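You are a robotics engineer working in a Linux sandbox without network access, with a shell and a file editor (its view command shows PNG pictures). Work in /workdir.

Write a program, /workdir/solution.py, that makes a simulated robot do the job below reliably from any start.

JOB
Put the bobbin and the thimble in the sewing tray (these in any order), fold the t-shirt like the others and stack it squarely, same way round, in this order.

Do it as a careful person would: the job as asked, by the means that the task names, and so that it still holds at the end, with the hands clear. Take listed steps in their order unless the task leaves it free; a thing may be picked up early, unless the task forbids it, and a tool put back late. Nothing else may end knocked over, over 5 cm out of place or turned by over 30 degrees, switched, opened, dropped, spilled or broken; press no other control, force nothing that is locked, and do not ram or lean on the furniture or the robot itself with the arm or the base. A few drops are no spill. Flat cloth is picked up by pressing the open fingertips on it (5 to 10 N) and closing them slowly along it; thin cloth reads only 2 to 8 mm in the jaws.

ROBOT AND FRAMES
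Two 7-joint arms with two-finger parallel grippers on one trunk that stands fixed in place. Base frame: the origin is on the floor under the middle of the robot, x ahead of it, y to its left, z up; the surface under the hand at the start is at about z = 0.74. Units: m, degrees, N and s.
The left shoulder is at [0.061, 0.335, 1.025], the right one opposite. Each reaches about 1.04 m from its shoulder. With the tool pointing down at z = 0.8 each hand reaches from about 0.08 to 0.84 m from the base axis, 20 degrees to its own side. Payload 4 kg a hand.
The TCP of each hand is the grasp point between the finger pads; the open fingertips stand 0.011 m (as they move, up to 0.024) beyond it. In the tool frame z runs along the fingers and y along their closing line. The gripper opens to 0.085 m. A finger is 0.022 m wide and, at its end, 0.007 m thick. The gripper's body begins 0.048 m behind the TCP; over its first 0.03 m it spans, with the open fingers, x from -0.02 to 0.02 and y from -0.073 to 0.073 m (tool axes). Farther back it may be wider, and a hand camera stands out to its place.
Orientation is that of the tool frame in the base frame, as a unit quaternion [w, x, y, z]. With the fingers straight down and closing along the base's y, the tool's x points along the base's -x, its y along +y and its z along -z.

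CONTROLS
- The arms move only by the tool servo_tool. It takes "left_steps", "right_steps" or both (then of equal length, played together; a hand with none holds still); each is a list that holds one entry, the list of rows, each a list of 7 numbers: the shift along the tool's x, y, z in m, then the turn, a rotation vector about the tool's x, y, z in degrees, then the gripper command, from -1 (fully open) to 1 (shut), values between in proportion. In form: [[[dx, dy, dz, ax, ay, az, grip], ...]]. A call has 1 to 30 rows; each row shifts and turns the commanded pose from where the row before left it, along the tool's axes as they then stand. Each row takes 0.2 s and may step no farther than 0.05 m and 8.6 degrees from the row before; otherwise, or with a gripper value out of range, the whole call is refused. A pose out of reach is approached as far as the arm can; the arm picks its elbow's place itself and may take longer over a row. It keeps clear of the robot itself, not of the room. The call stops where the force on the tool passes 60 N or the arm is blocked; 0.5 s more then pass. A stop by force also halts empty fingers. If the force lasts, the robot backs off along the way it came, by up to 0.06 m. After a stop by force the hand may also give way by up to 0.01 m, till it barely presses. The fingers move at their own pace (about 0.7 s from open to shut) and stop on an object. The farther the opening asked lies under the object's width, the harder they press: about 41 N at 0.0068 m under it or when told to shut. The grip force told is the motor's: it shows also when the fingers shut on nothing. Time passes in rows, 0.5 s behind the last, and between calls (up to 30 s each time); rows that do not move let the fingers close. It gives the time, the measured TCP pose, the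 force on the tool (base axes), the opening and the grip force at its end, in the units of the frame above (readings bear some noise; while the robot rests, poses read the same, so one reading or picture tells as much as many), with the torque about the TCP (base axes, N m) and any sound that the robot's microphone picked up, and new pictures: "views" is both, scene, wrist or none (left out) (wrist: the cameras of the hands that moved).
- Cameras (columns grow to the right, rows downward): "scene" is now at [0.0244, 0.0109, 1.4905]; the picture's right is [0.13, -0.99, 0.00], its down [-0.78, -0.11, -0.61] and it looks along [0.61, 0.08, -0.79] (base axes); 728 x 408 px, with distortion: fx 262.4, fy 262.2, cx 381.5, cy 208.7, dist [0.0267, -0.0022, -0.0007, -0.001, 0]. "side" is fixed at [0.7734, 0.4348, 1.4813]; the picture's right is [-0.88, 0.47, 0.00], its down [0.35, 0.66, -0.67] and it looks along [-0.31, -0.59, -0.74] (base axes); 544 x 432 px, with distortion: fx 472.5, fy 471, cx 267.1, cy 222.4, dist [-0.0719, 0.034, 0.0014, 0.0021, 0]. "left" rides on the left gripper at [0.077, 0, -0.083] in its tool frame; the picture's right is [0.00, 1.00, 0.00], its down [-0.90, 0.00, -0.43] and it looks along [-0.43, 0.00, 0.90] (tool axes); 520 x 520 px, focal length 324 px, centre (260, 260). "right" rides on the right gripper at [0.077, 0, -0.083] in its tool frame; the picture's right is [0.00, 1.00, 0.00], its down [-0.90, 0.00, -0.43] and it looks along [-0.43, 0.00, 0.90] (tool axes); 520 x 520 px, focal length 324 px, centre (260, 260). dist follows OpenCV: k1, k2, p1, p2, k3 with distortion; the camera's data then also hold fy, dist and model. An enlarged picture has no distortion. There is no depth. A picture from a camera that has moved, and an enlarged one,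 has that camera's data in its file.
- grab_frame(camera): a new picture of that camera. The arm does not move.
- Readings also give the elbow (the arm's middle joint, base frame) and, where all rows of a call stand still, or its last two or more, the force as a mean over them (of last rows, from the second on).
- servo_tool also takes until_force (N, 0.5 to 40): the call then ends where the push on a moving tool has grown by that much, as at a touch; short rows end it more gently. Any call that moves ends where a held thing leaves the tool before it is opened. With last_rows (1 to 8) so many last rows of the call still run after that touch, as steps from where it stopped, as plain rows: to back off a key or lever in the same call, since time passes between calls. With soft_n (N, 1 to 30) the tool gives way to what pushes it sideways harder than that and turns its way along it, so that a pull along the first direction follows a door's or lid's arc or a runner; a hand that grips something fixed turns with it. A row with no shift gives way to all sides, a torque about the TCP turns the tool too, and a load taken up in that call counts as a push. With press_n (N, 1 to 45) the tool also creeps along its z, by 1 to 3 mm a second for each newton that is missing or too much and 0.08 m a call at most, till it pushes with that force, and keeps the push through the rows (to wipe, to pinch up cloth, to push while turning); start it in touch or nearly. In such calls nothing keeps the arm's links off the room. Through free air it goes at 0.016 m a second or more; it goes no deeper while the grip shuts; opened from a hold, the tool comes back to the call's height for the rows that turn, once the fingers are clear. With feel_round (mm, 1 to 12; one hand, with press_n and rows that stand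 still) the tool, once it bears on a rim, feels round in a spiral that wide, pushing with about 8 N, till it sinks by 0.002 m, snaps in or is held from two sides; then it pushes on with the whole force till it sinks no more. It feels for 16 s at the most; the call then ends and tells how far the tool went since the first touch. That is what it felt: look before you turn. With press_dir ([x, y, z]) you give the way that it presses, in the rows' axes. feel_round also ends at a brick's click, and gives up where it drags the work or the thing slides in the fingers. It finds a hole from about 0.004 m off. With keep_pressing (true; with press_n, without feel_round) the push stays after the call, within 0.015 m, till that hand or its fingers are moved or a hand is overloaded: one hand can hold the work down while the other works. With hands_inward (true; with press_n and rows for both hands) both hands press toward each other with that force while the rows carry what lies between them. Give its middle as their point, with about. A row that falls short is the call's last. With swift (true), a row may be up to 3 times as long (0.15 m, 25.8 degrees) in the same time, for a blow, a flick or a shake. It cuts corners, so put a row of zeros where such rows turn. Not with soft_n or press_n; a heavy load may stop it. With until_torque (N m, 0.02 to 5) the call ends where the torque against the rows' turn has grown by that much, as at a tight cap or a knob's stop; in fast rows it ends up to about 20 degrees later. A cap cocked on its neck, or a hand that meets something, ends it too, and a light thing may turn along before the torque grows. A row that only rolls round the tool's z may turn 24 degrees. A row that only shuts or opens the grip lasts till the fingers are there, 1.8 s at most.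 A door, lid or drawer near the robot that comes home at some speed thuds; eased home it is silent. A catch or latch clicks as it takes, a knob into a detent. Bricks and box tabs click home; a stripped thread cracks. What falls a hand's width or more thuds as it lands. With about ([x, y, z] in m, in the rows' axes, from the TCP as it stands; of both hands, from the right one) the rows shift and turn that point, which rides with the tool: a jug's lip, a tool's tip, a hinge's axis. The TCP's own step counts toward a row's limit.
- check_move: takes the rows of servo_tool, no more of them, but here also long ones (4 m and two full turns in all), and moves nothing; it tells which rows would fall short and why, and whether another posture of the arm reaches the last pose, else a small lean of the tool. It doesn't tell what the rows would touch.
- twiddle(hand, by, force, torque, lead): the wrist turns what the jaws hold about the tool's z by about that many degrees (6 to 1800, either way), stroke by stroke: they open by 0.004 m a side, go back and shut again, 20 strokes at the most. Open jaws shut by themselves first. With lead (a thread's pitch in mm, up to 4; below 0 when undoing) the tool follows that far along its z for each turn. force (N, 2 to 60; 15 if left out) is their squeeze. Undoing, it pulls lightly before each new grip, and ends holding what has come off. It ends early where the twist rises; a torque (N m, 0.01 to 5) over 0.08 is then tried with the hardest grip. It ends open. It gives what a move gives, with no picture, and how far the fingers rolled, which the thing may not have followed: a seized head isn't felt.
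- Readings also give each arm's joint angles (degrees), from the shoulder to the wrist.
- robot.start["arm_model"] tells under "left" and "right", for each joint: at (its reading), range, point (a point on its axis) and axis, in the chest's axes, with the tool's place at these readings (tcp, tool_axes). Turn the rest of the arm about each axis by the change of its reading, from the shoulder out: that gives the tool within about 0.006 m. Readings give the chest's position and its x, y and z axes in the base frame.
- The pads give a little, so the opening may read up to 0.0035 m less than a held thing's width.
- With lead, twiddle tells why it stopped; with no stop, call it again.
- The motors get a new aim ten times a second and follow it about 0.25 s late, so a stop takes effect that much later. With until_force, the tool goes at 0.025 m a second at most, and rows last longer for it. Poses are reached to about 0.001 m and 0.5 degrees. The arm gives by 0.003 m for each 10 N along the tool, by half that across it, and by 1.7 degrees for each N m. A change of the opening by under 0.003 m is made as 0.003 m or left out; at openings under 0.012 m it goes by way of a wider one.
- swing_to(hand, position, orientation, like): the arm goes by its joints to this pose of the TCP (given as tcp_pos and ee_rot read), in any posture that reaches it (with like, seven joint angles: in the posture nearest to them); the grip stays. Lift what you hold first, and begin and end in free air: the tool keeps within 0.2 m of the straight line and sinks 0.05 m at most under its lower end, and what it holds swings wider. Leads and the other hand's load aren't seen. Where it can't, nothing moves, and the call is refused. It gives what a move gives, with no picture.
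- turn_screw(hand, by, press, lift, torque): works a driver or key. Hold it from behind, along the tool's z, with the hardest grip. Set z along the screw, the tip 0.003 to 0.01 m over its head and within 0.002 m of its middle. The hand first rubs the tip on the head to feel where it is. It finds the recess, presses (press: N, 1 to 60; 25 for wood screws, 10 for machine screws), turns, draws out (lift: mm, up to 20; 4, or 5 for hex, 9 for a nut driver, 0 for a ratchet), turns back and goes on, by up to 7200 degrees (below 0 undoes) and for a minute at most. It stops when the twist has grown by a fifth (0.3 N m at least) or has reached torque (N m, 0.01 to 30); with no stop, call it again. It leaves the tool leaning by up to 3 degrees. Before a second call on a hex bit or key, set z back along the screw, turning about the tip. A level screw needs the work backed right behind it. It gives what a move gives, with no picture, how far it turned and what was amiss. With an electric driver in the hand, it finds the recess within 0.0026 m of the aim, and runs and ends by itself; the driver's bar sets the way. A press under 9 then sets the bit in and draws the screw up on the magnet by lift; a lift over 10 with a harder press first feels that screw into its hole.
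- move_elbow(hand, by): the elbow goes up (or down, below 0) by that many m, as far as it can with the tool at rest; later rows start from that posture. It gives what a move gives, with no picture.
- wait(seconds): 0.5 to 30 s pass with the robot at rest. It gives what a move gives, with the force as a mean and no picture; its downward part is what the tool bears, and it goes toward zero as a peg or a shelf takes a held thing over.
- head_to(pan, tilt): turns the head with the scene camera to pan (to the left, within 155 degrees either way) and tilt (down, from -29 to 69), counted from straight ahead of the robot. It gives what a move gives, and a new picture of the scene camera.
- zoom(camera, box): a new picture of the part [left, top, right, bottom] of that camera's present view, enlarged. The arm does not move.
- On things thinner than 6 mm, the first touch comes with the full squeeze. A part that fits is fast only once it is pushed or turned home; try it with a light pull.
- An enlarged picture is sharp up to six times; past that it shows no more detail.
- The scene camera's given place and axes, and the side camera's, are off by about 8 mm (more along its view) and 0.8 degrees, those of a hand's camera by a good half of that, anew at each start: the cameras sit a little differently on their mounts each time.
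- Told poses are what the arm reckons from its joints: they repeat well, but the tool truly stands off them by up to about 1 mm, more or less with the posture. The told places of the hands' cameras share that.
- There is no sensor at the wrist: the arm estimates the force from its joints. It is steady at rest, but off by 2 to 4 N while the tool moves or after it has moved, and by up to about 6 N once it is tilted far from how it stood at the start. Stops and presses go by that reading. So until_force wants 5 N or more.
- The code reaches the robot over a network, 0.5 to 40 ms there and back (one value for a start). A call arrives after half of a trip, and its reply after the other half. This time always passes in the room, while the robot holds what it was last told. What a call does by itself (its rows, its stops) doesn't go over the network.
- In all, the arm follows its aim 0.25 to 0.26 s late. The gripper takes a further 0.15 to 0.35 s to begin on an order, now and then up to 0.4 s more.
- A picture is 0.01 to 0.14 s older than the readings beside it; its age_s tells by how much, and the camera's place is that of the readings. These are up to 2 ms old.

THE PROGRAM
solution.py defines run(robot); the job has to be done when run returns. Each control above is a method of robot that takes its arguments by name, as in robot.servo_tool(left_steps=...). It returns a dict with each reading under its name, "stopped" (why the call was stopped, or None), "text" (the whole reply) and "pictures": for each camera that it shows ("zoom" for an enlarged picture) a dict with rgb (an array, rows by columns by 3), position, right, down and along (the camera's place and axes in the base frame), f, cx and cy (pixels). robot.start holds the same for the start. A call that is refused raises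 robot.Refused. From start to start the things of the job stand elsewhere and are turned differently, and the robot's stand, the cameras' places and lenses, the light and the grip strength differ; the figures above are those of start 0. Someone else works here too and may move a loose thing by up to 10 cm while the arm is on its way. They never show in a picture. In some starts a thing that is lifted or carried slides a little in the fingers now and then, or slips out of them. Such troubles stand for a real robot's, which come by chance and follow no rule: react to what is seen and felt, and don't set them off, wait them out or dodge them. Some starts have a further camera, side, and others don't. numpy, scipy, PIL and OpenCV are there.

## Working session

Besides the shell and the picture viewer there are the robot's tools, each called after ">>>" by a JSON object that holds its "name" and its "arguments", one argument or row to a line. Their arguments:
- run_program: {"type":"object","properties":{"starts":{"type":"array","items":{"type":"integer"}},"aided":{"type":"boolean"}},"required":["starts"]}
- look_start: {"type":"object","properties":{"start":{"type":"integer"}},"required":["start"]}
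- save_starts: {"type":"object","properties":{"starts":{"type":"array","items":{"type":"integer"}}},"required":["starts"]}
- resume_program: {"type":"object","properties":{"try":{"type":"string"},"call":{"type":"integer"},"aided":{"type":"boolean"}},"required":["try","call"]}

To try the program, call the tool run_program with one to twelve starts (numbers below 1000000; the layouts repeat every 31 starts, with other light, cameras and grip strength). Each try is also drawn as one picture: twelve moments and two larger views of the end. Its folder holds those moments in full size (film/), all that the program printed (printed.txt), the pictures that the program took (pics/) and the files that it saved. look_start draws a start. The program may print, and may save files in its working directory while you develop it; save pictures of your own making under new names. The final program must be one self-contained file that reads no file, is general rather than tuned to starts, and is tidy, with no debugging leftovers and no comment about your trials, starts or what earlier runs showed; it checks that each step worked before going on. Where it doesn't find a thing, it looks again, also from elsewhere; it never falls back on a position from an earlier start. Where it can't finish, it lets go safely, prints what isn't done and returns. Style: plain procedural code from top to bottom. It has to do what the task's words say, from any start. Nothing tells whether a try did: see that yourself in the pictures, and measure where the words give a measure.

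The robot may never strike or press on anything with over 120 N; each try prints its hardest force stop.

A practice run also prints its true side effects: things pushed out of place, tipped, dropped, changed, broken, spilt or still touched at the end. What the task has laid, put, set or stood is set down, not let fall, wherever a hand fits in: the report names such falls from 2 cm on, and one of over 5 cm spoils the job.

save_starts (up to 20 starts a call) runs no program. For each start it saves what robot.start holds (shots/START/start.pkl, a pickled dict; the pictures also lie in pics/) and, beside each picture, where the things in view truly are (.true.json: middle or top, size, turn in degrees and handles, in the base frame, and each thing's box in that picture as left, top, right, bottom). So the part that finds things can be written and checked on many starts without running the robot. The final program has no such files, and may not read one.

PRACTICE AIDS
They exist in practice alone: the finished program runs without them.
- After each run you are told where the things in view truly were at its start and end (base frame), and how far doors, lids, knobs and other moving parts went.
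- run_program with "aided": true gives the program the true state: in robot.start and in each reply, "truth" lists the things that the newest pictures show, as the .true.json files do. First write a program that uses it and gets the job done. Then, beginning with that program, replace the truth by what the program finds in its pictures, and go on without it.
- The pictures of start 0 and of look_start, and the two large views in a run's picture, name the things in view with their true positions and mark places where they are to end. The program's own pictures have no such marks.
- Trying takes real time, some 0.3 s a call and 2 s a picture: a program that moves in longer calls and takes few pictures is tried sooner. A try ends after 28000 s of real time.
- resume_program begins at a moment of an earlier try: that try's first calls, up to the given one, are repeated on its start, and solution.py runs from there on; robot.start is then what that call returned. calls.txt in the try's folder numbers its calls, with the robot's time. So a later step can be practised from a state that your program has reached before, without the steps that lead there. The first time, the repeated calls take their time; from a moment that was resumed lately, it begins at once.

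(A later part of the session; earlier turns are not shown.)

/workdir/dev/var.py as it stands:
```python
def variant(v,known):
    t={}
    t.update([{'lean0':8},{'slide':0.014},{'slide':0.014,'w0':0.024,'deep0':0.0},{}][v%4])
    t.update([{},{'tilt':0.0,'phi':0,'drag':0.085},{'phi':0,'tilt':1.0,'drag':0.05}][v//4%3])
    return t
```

View /workdir/tmp/a.png

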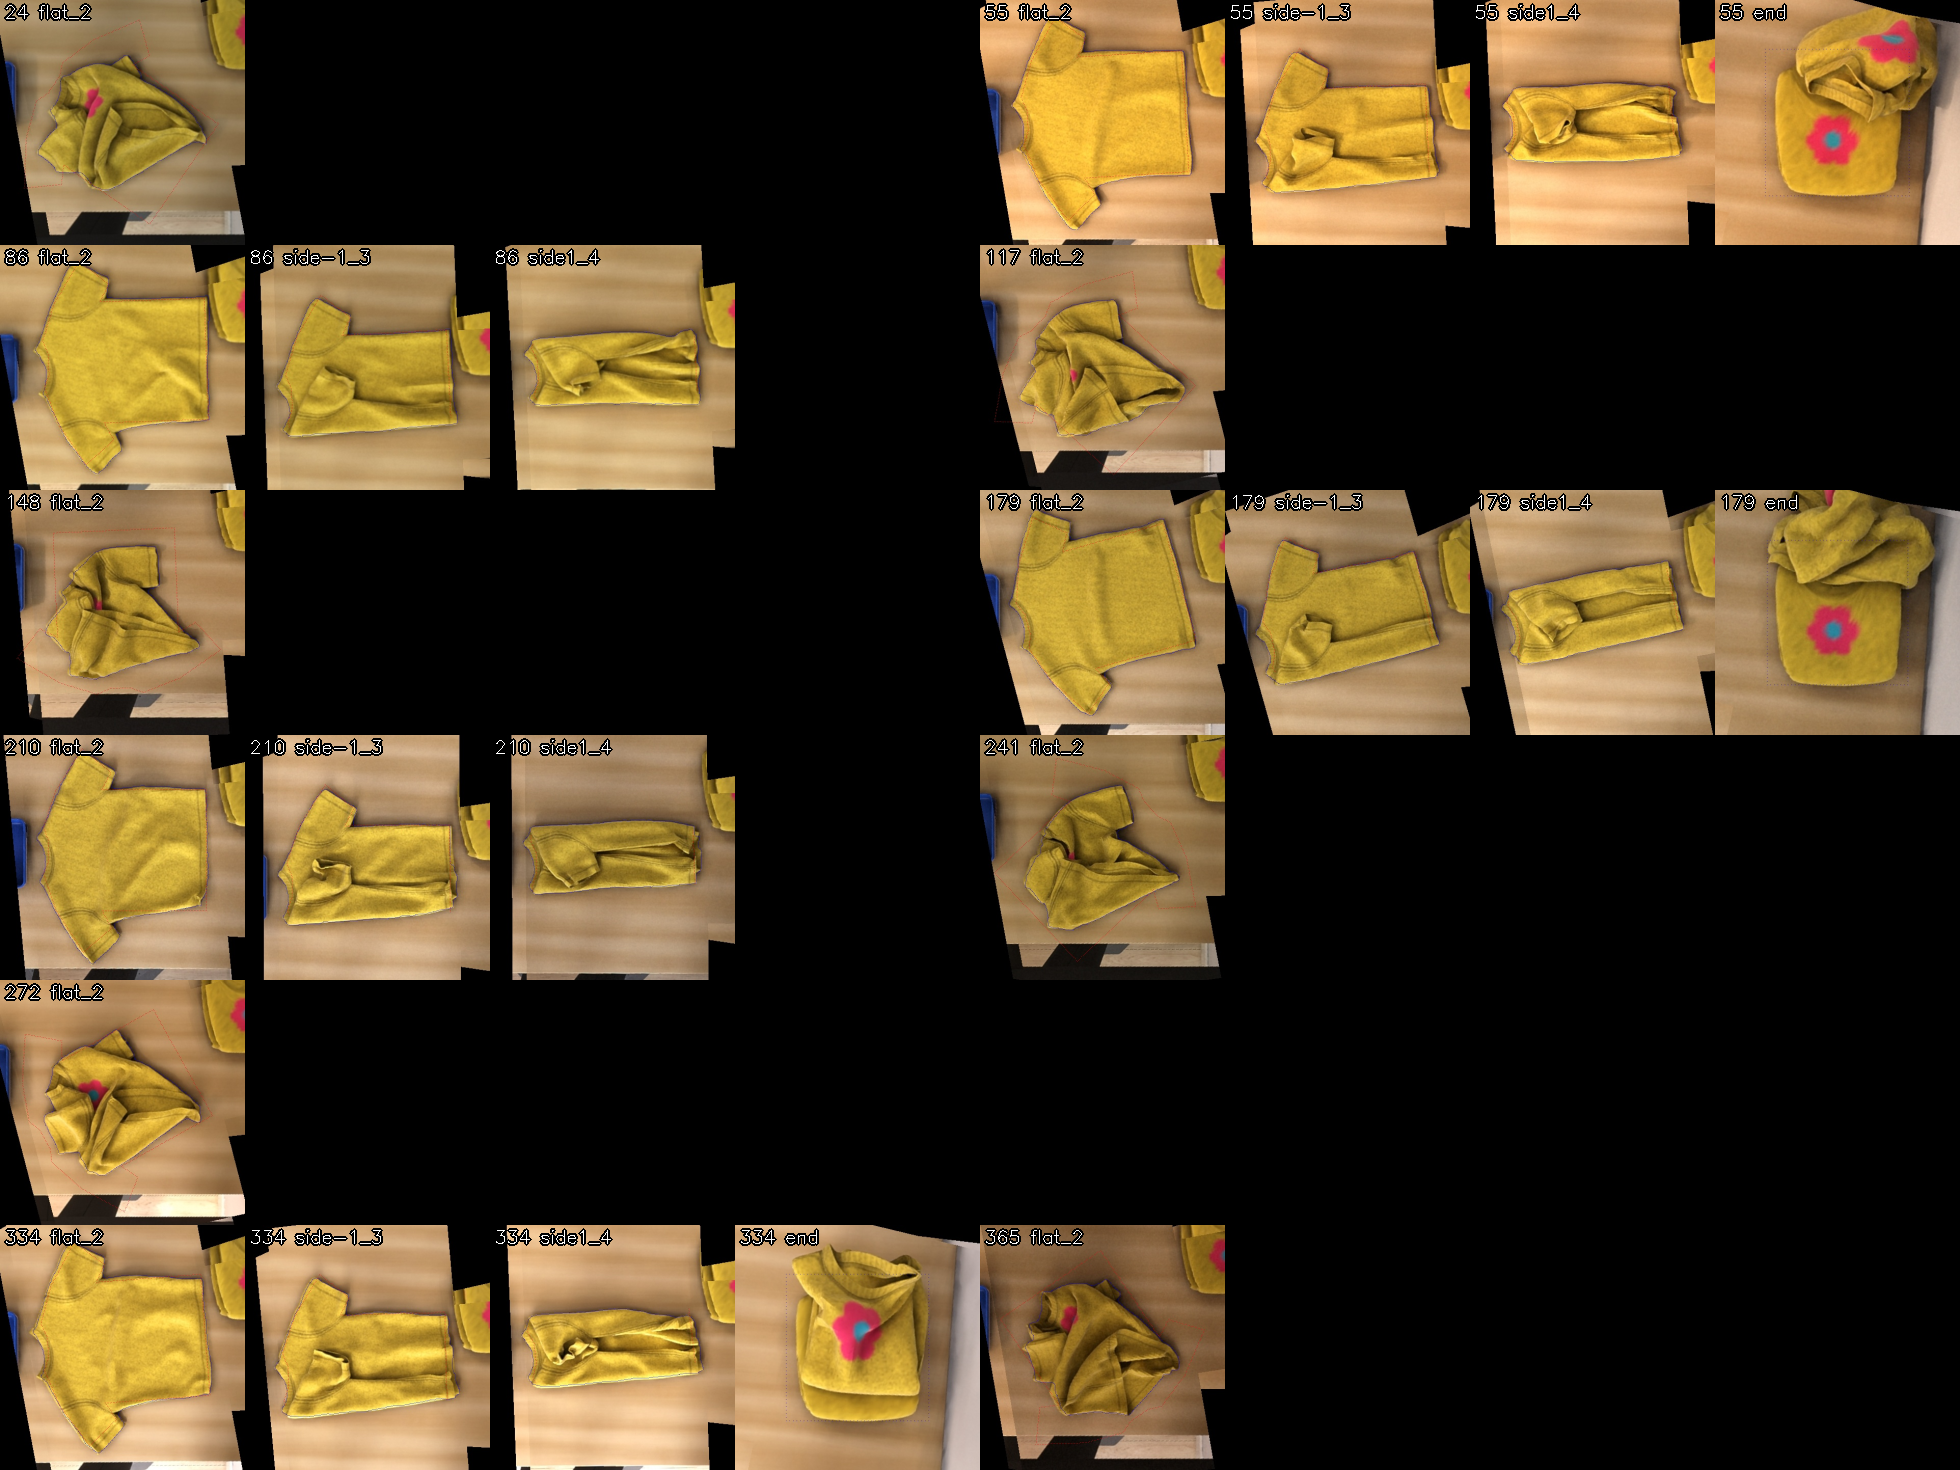

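```bash
cd /workdir && ls && cat build.sh && wc -l src/*.py dev/hooks.py dev/var.py && cat src/a_base.py
```

```text
build.sh
dev
pics
runs
shots
solution.py
src
src_old
start0
tmp
#!/bin/sh
cd /workdir
cat src/a_base.py src/b_sight.py src/c_scene.py src/d_parts.py src/e_shirt.py src/f_run.py dev/hooks.py dev/var.py > solution.py
  439 src/a_base.py
  165 src/b_sight.py
  223 src/c_scene.py
  131 src/d_parts.py
  379 src/e_shirt.py
   22 src/f_run.py
   69 dev/hooks.py
    5 dev/var.py
 1433 total
import itertools

import numpy as np
import cv2
from scipy import ndimage
from scipy.optimize import least_squares
from scipy.spatial import cKDTree
from scipy.spatial.transform import Rotation

HANDS = ("left", "right")
TABLE_Z = 0.74
TIP = 0.024                  # shut fingertips beyond the TCP
WRIST = 0.31                 # wrist joint behind the TCP
ARM_REACH = 0.729            # from the shoulder to the wrist joint
UNSAFE = 1000.0              # the cost of a way that is not safe
STRAIGHT_DOWN = np.diag([-1.0, 1.0, -1.0])

state = {}


class GiveUp(Exception):
    """A step failed and there is no way left to put it right."""


# ---------------------------------------------------------------- geometry

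def heading(degrees):
    a = np.radians(degrees)
    return np.stack([np.cos(a), np.sin(a)], -1)


def bearing(v):
    v = np.asarray(v)
    return np.degrees(np.arctan2(v[..., 1], v[..., 0]))


def wrap(degrees, period=360.0):
    return (degrees + period / 2) % period - period / 2


def norm(v):
    return np.linalg.norm(v, axis=-1)


def at_height(xy, height):
    """The point that far above the table."""
    xy = np.asarray(xy, float)
    return np.concatenate([xy[..., :2], np.broadcast_to(TABLE_Z + np.asarray(height, float), xy.shape[:-1])[..., None]], -1)


def turn(vector):
    """Rotation matrices from rotation vectors (radians)."""
    vector = np.asarray(vector, float)
    return Rotation.from_rotvec(vector.reshape(-1, 3)).as_matrix().reshape(vector.shape[:-1] + (3, 3))


def turn_of(matrix):
    return Rotation.from_matrix(matrix.reshape(-1, 3, 3)).as_rotvec().reshape(matrix.shape[:-2] + (3,))


def tool_axes(yaw, lean=(0.0, 0.0)):
    """Fingers down, turned by yaw, then tipped by the level vector lean (degrees) toward where it points."""
    yaw, lean = np.radians(yaw), np.radians(lean)
    tilt = np.stack([lean[..., 1], -lean[..., 0], 0 * lean[..., 0]], -1)
    return turn(tilt) @ turn(np.multiply.outer(yaw, [0.0, 0.0, 1.0])) @ STRAIGHT_DOWN


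def grip_for(opening):
    return float(np.clip(1 - 2 * opening / 0.085, -1, 1))


def tip_beyond_tcp(opening):
    return float(np.sqrt(0.05713 ** 2 - (opening / 2 - 0.0049) ** 2)) - 0.0325


# ---------------------------------------------------------------- arm model

def chain(hand, joints):
    """Joint points, joint axes, TCP and tool axes for an array of joint readings."""
    model = state["model"][hand]
    angles = np.radians(joints - model["at"])
    rot = np.broadcast_to(np.eye(3), angles.shape[:-1] + (3, 3))
    shift = np.zeros(angles.shape[:-1] + (3,)) + state["chest"]
    points, axes = [], []
    for i in range(7):
        point, axis = model["point"][i], model["axis"][i]
        points.append(rot @ point + shift)
        axes.append(rot @ axis)
        k = np.cross(np.eye(3), axis)
        a = angles[..., i, None, None]
        rot = rot @ (np.eye(3) + np.sin(a) * k + (1 - np.cos(a)) * (k @ k))
        shift = points[-1] - rot @ point
    return np.stack(points, -2), np.stack(axes, -2), rot @ model["tcp"] + shift, rot @ model["tool_axes"].T


def follow(hand, joints, places, axes):
    """The joints along ways of poses (way, step, ...), moving as little as they can, as the arm does."""
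    q = np.broadcast_to(joints, (len(places), 7)).astype(float)
    track = []
    for step in range(places.shape[1]):
        for _ in range(2):
            points, directions, tcp, rot = chain(hand, q)
            jacobian = np.concatenate([np.cross(directions, tcp[:, None] - points), directions], -1)
            off = axes[:, step] @ rot.transpose(0, 2, 1)
            twist = np.stack([off[:, 2, 1] - off[:, 1, 2], off[:, 0, 2] - off[:, 2, 0], off[:, 1, 0] - off[:, 0, 1]], -1)
            error = np.concatenate([places[:, step] - tcp, twist / 2], -1)
            weights = np.linalg.solve(jacobian.transpose(0, 2, 1) @ jacobian + 1e-4 * np.eye(6), error[..., None])
            q = q + np.clip(np.degrees(jacobian @ weights)[..., 0], -25, 25)
        track.append(q)
    return np.stack(track, 1)


# A "spot" is a hand's pose as six numbers: the shut fingertips' x, y, z, then yaw and lean as in tool_axes.

def spot(xy, height, yaw, lean=(0.0, 0.0)):
    return np.array([xy[0], xy[1], TABLE_Z + height, yaw, lean[0], lean[1]], float)


def poses_of(spots):
    axes = tool_axes(spots[..., 3], spots[..., 4:6])
    return spots[..., :3] - TIP * axes[..., 2], axes


def between(a, b, steps):
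    """Even steps from a (left out) to b; a and b may be arrays of spots."""
    share = np.arange(1, steps + 1)[:, None] / steps
    return a[..., None, :] + (b - a)[..., None, :] * share


# Balls round the gripper, its camera and the wrist: x, y, z in the tool frame and radius.
HAND_BALLS = np.array([[0, 0, 0.008, 0.016], [0, 0.022, -0.04, 0.026], [0, -0.022, -0.04, 0.026],
                       [0, 0.028, -0.082, 0.032], [0, -0.028, -0.082, 0.032], [0.08, 0, -0.095, 0.026],
                       [-0.05, 0, -0.11, 0.027], [0.058, 0, -0.17, 0.032],
                       [0, 0, -0.13, 0.047], [0, 0, -0.19, 0.048], [0, 0, -0.25, 0.048], [0, 0, -0.31, 0.056]])
ARM_RADII = np.array([0.05, 0.05, 0.052, 0.072, 0.06, 0.055, 0.052])
RADII = np.concatenate([HAND_BALLS[:, 3], ARM_RADII])


def balls(hand, joints):
    """The middles of the balls that wrap the arm; their sizes are RADII."""
    points, _, tcp, rot = chain(hand, joints)
    shoulder, elbow, wrist = points[..., 1, :], points[..., 3, :], points[..., 5, :]
    arm = [wrist + (elbow - wrist) * k for k in (0.25, 0.5, 0.75, 1.0)]
    arm += [elbow + (shoulder - elbow) * k for k in (0.2, 0.4, 0.6)]
    return np.concatenate([tcp[..., None, :] + HAND_BALLS[:, :3] @ np.swapaxes(rot, -1, -2), np.stack(arm, -2)], -2)


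def margins(hand, joints, spots):
    """The room kept along ways of spots (way, step, 6) by the reach, each joint and the arm's bulk, in cm or in
    steps of 4 degrees, below 0 where the way is not safe. Also gives the joints along the ways."""
    places, axes = poses_of(spots)
    stretch = places - WRIST * axes[..., 2] - state["chest"] - state["model"][hand]["point"][1]
    length = norm(stretch)[..., None]
    track = follow(hand, joints, places - stretch * np.maximum(1 - ARM_REACH / length, 0), axes)
    low, high = state["model"][hand]["range"].T
    spare = np.minimum(track - low - [10, 10, 10, 0, 10, 8, 12], high - track - [10, 10, 10, 3, 10, 8, 12]) / 4
    spare[..., 5] = np.minimum(spare[..., 5], (track[..., 5] - 4) / 4)
    return np.concatenate([(ARM_REACH - length) * 100, spare, room_gap(balls(hand, track)) * 100], -1), track


def room_gap(middles):
    """The least gaps between an arm's balls and the table top, the walls and the tall things on the table."""
    gaps = [(middles[..., 1:, 2] - TABLE_Z - RADII[1:]).min(-1) * 4]
    for normal, offset in state["walls"]:
        gaps.append((middles[..., :2] @ normal - offset - RADII - state["doubt"]).min(-1))
    if "clutter" in state:
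        corner, cell, distances = state["clutter"]
        cells = np.moveaxis((middles[..., 1:, :] - corner) / cell, -1, 0)
        gaps.append((ndimage.map_coordinates(distances, cells, order=1, mode="nearest") - RADII[1:]).min(-1) * 2)
    return np.stack(gaps, -1)


def arms_gap(left_joints, right_joints):
    """The gap between each ball of either arm and the other arm."""
    a, b = balls("left", left_joints), balls("right", right_joints)
    squares = (a * a).sum(-1)[..., :, None] + (b * b).sum(-1)[..., None, :] - 2 * a @ np.swapaxes(b, -1, -2)
    gaps = np.sqrt(np.maximum(squares, 0)) - RADII[:, None] - RADII
    return np.concatenate([gaps.min(-1), gaps.min(-2)], -1)


def safety(ways, joints):
    """All margins (way, step, figure) of ways {hand: (way, step, 6)} played together from these joints; a hand with
    joints but no way holds still. Also gives the joints along the ways."""
    figures, tracks = [], {hand: q[None, None] for hand, q in joints.items()}
    for hand in ways:
        margin, tracks[hand] = margins(hand, joints[hand], ways[hand])
        figures.append(margin)
    if len(tracks) == 2:
        figures.append(arms_gap(tracks["left"], tracks["right"]) * 100)
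    return np.concatenate(figures, -1), tracks


def legs_of(corners, step, angle):
    """Into how many steps each leg between the corners (hand, corner, 6) has to be cut."""
    legs = np.diff(corners, axis=1)
    roll, tip = abs(legs[..., 3]), norm(legs[..., 4:6])
    turning = np.hypot(roll, tip) + 0.25 * np.minimum(roll, tip)
    return np.maximum(np.ceil(np.maximum(norm(legs[..., :3]) / step, turning / angle).max(0) - 1e-6), 1).astype(int)


def cut(corners, counts):
    return np.concatenate([between(corners[..., i, :], corners[..., i + 1, :], n) for i, n in enumerate(counts)], -2)


# A "key" is a spot and three more numbers that tell how readily it gives, in degrees: in yaw, in lean across the
# closing line and in lean along it.
FREE, LOOSE, FIRM, PINCH = (60, 40, 40), (30, 35, 35), (15, 20, 15), (10, 22, 1.5)


def key(xy, height, yaw, give, lean=(0.0, 0.0)):
    return np.r_[spot(xy, height, yaw, lean), give]


def bend(keys, others):
    """Bends the keys {hand: (key, 9)} as little as it takes to make the way through them safe, with the other hands
    at the given joints. Gives the cost, the bent spots and the joints at the first of them."""
    hands = list(keys)
    given = np.array([keys[hand] for hand in hands])
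    slack, shape = given[..., 6:], given[..., 6:].shape
    openers = [easy_pose(hand, keys[hand][0]) for hand in hands]
    joints = {**others, **{hand: opener[1] for hand, opener in zip(hands, openers)}}
    corners = np.concatenate([[opener[0][None] for opener in openers], given[..., :6]], 1)
    counts = np.r_[4, legs_of(corners[:, 1:], 0.07, 22.0)]

    def trial(changes):
        turned = changes.reshape((-1,) + shape) * slack
        bent = np.repeat(corners[None], len(turned), 0)
        bent[:, :, 1:, 3] += turned[..., 0]
        yaw = bent[:, :, 1:, 3]
        bent[:, :, 1:, 4:6] += turned[..., 1:2] * heading(yaw) + turned[..., 2:3] * heading(yaw + 90)
        bent[:, :, 0, 3] = bent[:, :, 1, 3]
        ways = cut(bent, counts)
        figures, tracks = safety({hand: ways[:, i] for i, hand in enumerate(hands)}, joints)
        figures = figures[:, 3:].reshape(len(figures), -1)
        misses = [changes, 0.4 * np.diff(turned, axis=2).reshape(len(turned), -1) / 20, 1.5 * np.minimum(figures - 1.0, 0)]
        return np.concatenate(misses, 1), figures.min(1), bent, tracks

    size = int(np.prod(shape))
    changes, shares = np.zeros(size), np.array([0, 0.03, 0.1, 0.25, 0.5, 0.75, 1.0])[:, None]
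    misses, least, bent, tracks = trial(changes[None])
    best = 0
    for _ in range(20 if misses.any() else 0):
        probes = trial(changes + np.vstack([np.zeros(size), 0.02 * np.eye(size)]))[0]
        slopes = (probes[1:] - probes[0]) / 0.02
        step = np.linalg.solve(slopes @ slopes.T + 0.5 * np.eye(size), -slopes @ probes[0])
        step *= min(1.0, 35 / max(abs(step * slack.ravel()).max(), 1e-9))
        misses, least, bent, tracks = trial(changes + shares * step)
        costs = (misses ** 2).sum(1)
        best = int(np.argmin(costs))
        changes = changes + shares[best] * step
        if costs[best] > 0.98 * costs[0]:
            break
    cost = (misses[best] ** 2).sum() + (UNSAFE if least[best] < 0 else 0)
    return cost, dict(zip(hands, bent[best, :, 1:])), {hand: tracks[hand][best, 3] for hand in hands}


def plan(options):
    """The cheapest safe way among the options {hand: [(cost, keys)]}, each also tried with the hand turned half
    round; a hand with none rests. Gives the cost, the spots, the first joints and which option each hand took."""
    others = {hand: state["rest"][hand][1] for hand in HANDS if hand not in options}
    alone = []
    for hand, choices in options.items():
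        found = []
        for number, (cost, keys) in enumerate(choices):
            keys = np.array(keys)
            rolls = keys[:, 3] - middle_yaw(hand, keys)
            half_turns = sorted(range(-720, 721, 180), key=lambda more: abs(rolls + more).max())
            for more in half_turns[:1 + (abs(rolls + half_turns[1]).max() < 175)]:
                turned = keys + more * np.eye(9)[3]
                result = bend({hand: turned}, others)
                found.append((cost + result[0], cost, turned, number, result))
        alone.append(sorted(found, key=lambda choice: choice[0]))
    best = None
    for choices in sorted(itertools.product(*alone), key=lambda choices: sum(choice[0] for choice in choices))[:6]:
        if best and best[0] < sum(choice[0] for choice in choices) + 1.0:
            break
        cost, spots, joints = choices[0][4] if others else bend({h: c[2] for h, c in zip(options, choices)}, others)
        cost += sum(choice[1] for choice in choices)
        if not best or cost < best[0]:
            best = cost, spots, joints, {hand: choice[3] for hand, choice in zip(options, choices)}
    return best


# ---------------------------------------------------------------- motion

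def note(reply):
    state["now"] = reply
    return reply


def joints_of(hand):
    return np.array(state["now"][hand + "_joint angles"], float)


def opening(hand):
    return state["now"][hand + "_opening"]


def pose(hand):
    w, x, y, z = state["now"][hand + "_ee_rot"]
    return np.array(state["now"][hand + "_tcp_pos"], float), Rotation.from_quat([x, y, z, w]).as_matrix()


def shoulder(hand):
    return state["chest"][:2] + state["model"][hand]["point"][0][:2]


def middle_yaw(hand, xy):
    """The yaw at which the wrist's roll is in the middle of its range."""
    return bearing(np.asarray(xy)[..., :2] - shoulder(hand)) + (180 if hand == "left" else -180)


def here(hand):
    place, axes = pose(hand)
    along = axes[:, 2]
    lean = np.degrees(np.arccos(np.clip(-along[2], -1, 1))) * along[:2] / max(norm(along[:2]), 1e-9)
    yaw = bearing(-(tool_axes(0.0, lean) @ STRAIGHT_DOWN).T @ axes[:, 0])
    tip = place + TIP * along
    guess = middle_yaw(hand, tip) + joints_of(hand)[6] * (-1 if hand == "left" else 1)
    return np.array([*tip, guess + wrap(yaw - guess), *lean])


def easy_pose(hand, where):
    """A spot well within reach on the way to this one, and about the joints for it with the elbow up."""
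    side = 1 if hand == "right" else -1
    az = bearing(where[:2] - shoulder(hand))
    joints = np.array([side * az, 20, 0, 90, 0, 70, side * (where[3] - middle_yaw(hand, where))])
    return spot(shoulder(hand) + 0.48 * heading(az), 0.2, where[3]), joints


def elbow_up(hand, where):
    """The joints that hold the hand at this spot with the elbow up."""
    first, joints = easy_pose(hand, where)
    return margins(hand, joints, between(first, where, 6)[None])[1][0, -1]


def spread(goals, step=0.044):
    """Ways from the present spots through the goals {hand: spots}, in steps that a row can make."""
    corners = np.array([np.vstack([here(hand), goal]) for hand, goal in goals.items()])
    return dict(zip(goals, cut(corners, legs_of(corners, step, 8.0))))


def play(robot, ways, **options):
    """Runs the ways, with each hand's grip as last set."""
    steps = {}
    for hand, way in ways.items():
        place, axes = pose(hand)
        places, turns = poses_of(way)
        before, turns_before = np.vstack([place, places[:-1]]), np.concatenate([axes[None], turns[:-1]])
        shift = np.einsum("nji,nj->ni", turns_before, places - before)
        twist = np.degrees(turn_of(turns_before.transpose(0, 2, 1) @ turns))
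        steps[hand] = np.c_[shift, twist, np.full(len(way), state["grip"][hand])].tolist()
    count = len(next(iter(ways.values())))
    for first in range(0, count, 30):
        given = {key: value for key, value in options.items() if key != "views" or first + 30 >= count}
        reply = note(robot.servo_tool(**{hand + "_steps": [rows[first:first + 30]] for hand, rows in steps.items()}, **given))
        if reply["stopped"]:
            break
    return reply


def hold_still(robot, openings, rows=1, **options):
    """Rows that only set the fingers of these hands; an opening of 0 shuts them."""
    for hand, width in openings.items():
        state["grip"][hand] = grip_for(width)
    steps = {hand + "_steps": [[[0, 0, 0, 0, 0, 0, state["grip"][hand]]] * rows] for hand in openings}
    return note(robot.servo_tool(**steps, **options))


def glide(robot, goals, step=0.044, **options):
    """Straight legs through the goals {hand: spots}. Gives why the arms stopped short, or None."""
    return play(robot, spread(goals, step), **options)["stopped"]


def stretch_of(spots, first, last=None):
    return {hand: way[first:last] for hand, way in spots.items()}


def raised(where, by):
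    return where + by * np.eye(len(where))[2]


def drawn_back(where, by):
    """The spot that far back along the fingers."""
    return where - by * np.r_[tool_axes(where[3], where[4:6])[:, 2], np.zeros(len(where) - 3)]


def swing(robot, hand, joints, where=None, splits=2):
    """One swing by the joints, in two halves if the robot finds no way."""
    place, axes = chain(hand, joints)[2:] if where is None else poses_of(where)
    x, y, z, w = Rotation.from_matrix(axes).as_quat()
    try:
        reply = note(robot.swing_to(hand=hand, position=place.tolist(), orientation=[w, x, y, z], like=joints.tolist()))
    except robot.Refused as e:
        trace("refused", hand, joints_of(hand), joints, str(e))  #D
        return splits > 0 and swing(robot, hand, (joints + joints_of(hand)) / 2, None, splits - 1) \
            and swing(robot, hand, joints, where, splits - 1)
    if reply["stopped"]: trace("swing stopped", hand, joints, reply["stopped"])  #D
    return not reply["stopped"]


def travel(robot, goals):
    """Swings empty hands to the goals {hand: (spot, joints)} and a hand with none to its rest, by way of the rests
    where the way is not clear."""
    goals = {**state["rest"], **goals}
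    plans = []
    for resting in ([], ["left"], ["right"], ["left", "right"], ["right", "left"]):
        for order in (HANDS, HANDS[::-1]):
            joints, swings, least = {hand: joints_of(hand) for hand in HANDS}, [], 0.012
            for hand, (where, end) in [(h, state["rest"][h]) for h in resting] + [(h, goals[h]) for h in order]:
                if abs(end - joints[hand]).max() > 1.5:
                    way = {**joints, hand: between(joints[hand], end, 24)}
                    least = min(least, arms_gap(way["left"], way["right"])[2:-2].min(), room_gap(balls(hand, way[hand]))[2:-2].min())
                    swings.append((hand, end, where))
                    joints[hand] = end
            plans.append((0.002 * len(swings) - least, least, swings))
    _, least, swings = min(plans, key=lambda plan: plan[0])
    if least < 0: trace("tight travel", least, [(h, e.round()) for h, e, w in swings])  #D
    if least < -0.04 or not all(swing(robot, *one) for one in swings):
        raise GiveUp("the arms found no clear way")


def set_out(robot, route):
    """Brings the hands to the first spots of a planned route and gives its spots."""
    cost, spots, joints, _ = route
    if cost >= UNSAFE:
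        raise GiveUp("the work is out of the arms' safe reach")
    travel(robot, {hand: (spots[hand][0], joints[hand]) for hand in spots})
    return spots


def begin(robot):
    start = note(robot.start)
    state["chest"] = np.array(start["chest position"], float)
    state["model"] = {hand: {key: np.array(value, float) for key, value in start["arm_model"][hand].items()} for hand in HANDS}
    for model in state["model"].values():
        model["axis"] /= norm(model["axis"])[:, None]
    state["grip"] = {hand: -1.0 for hand in HANDS}
    state["walls"], state["doubt"], state["mount"], state["casts"] = [], 0.03, {}, {}
```

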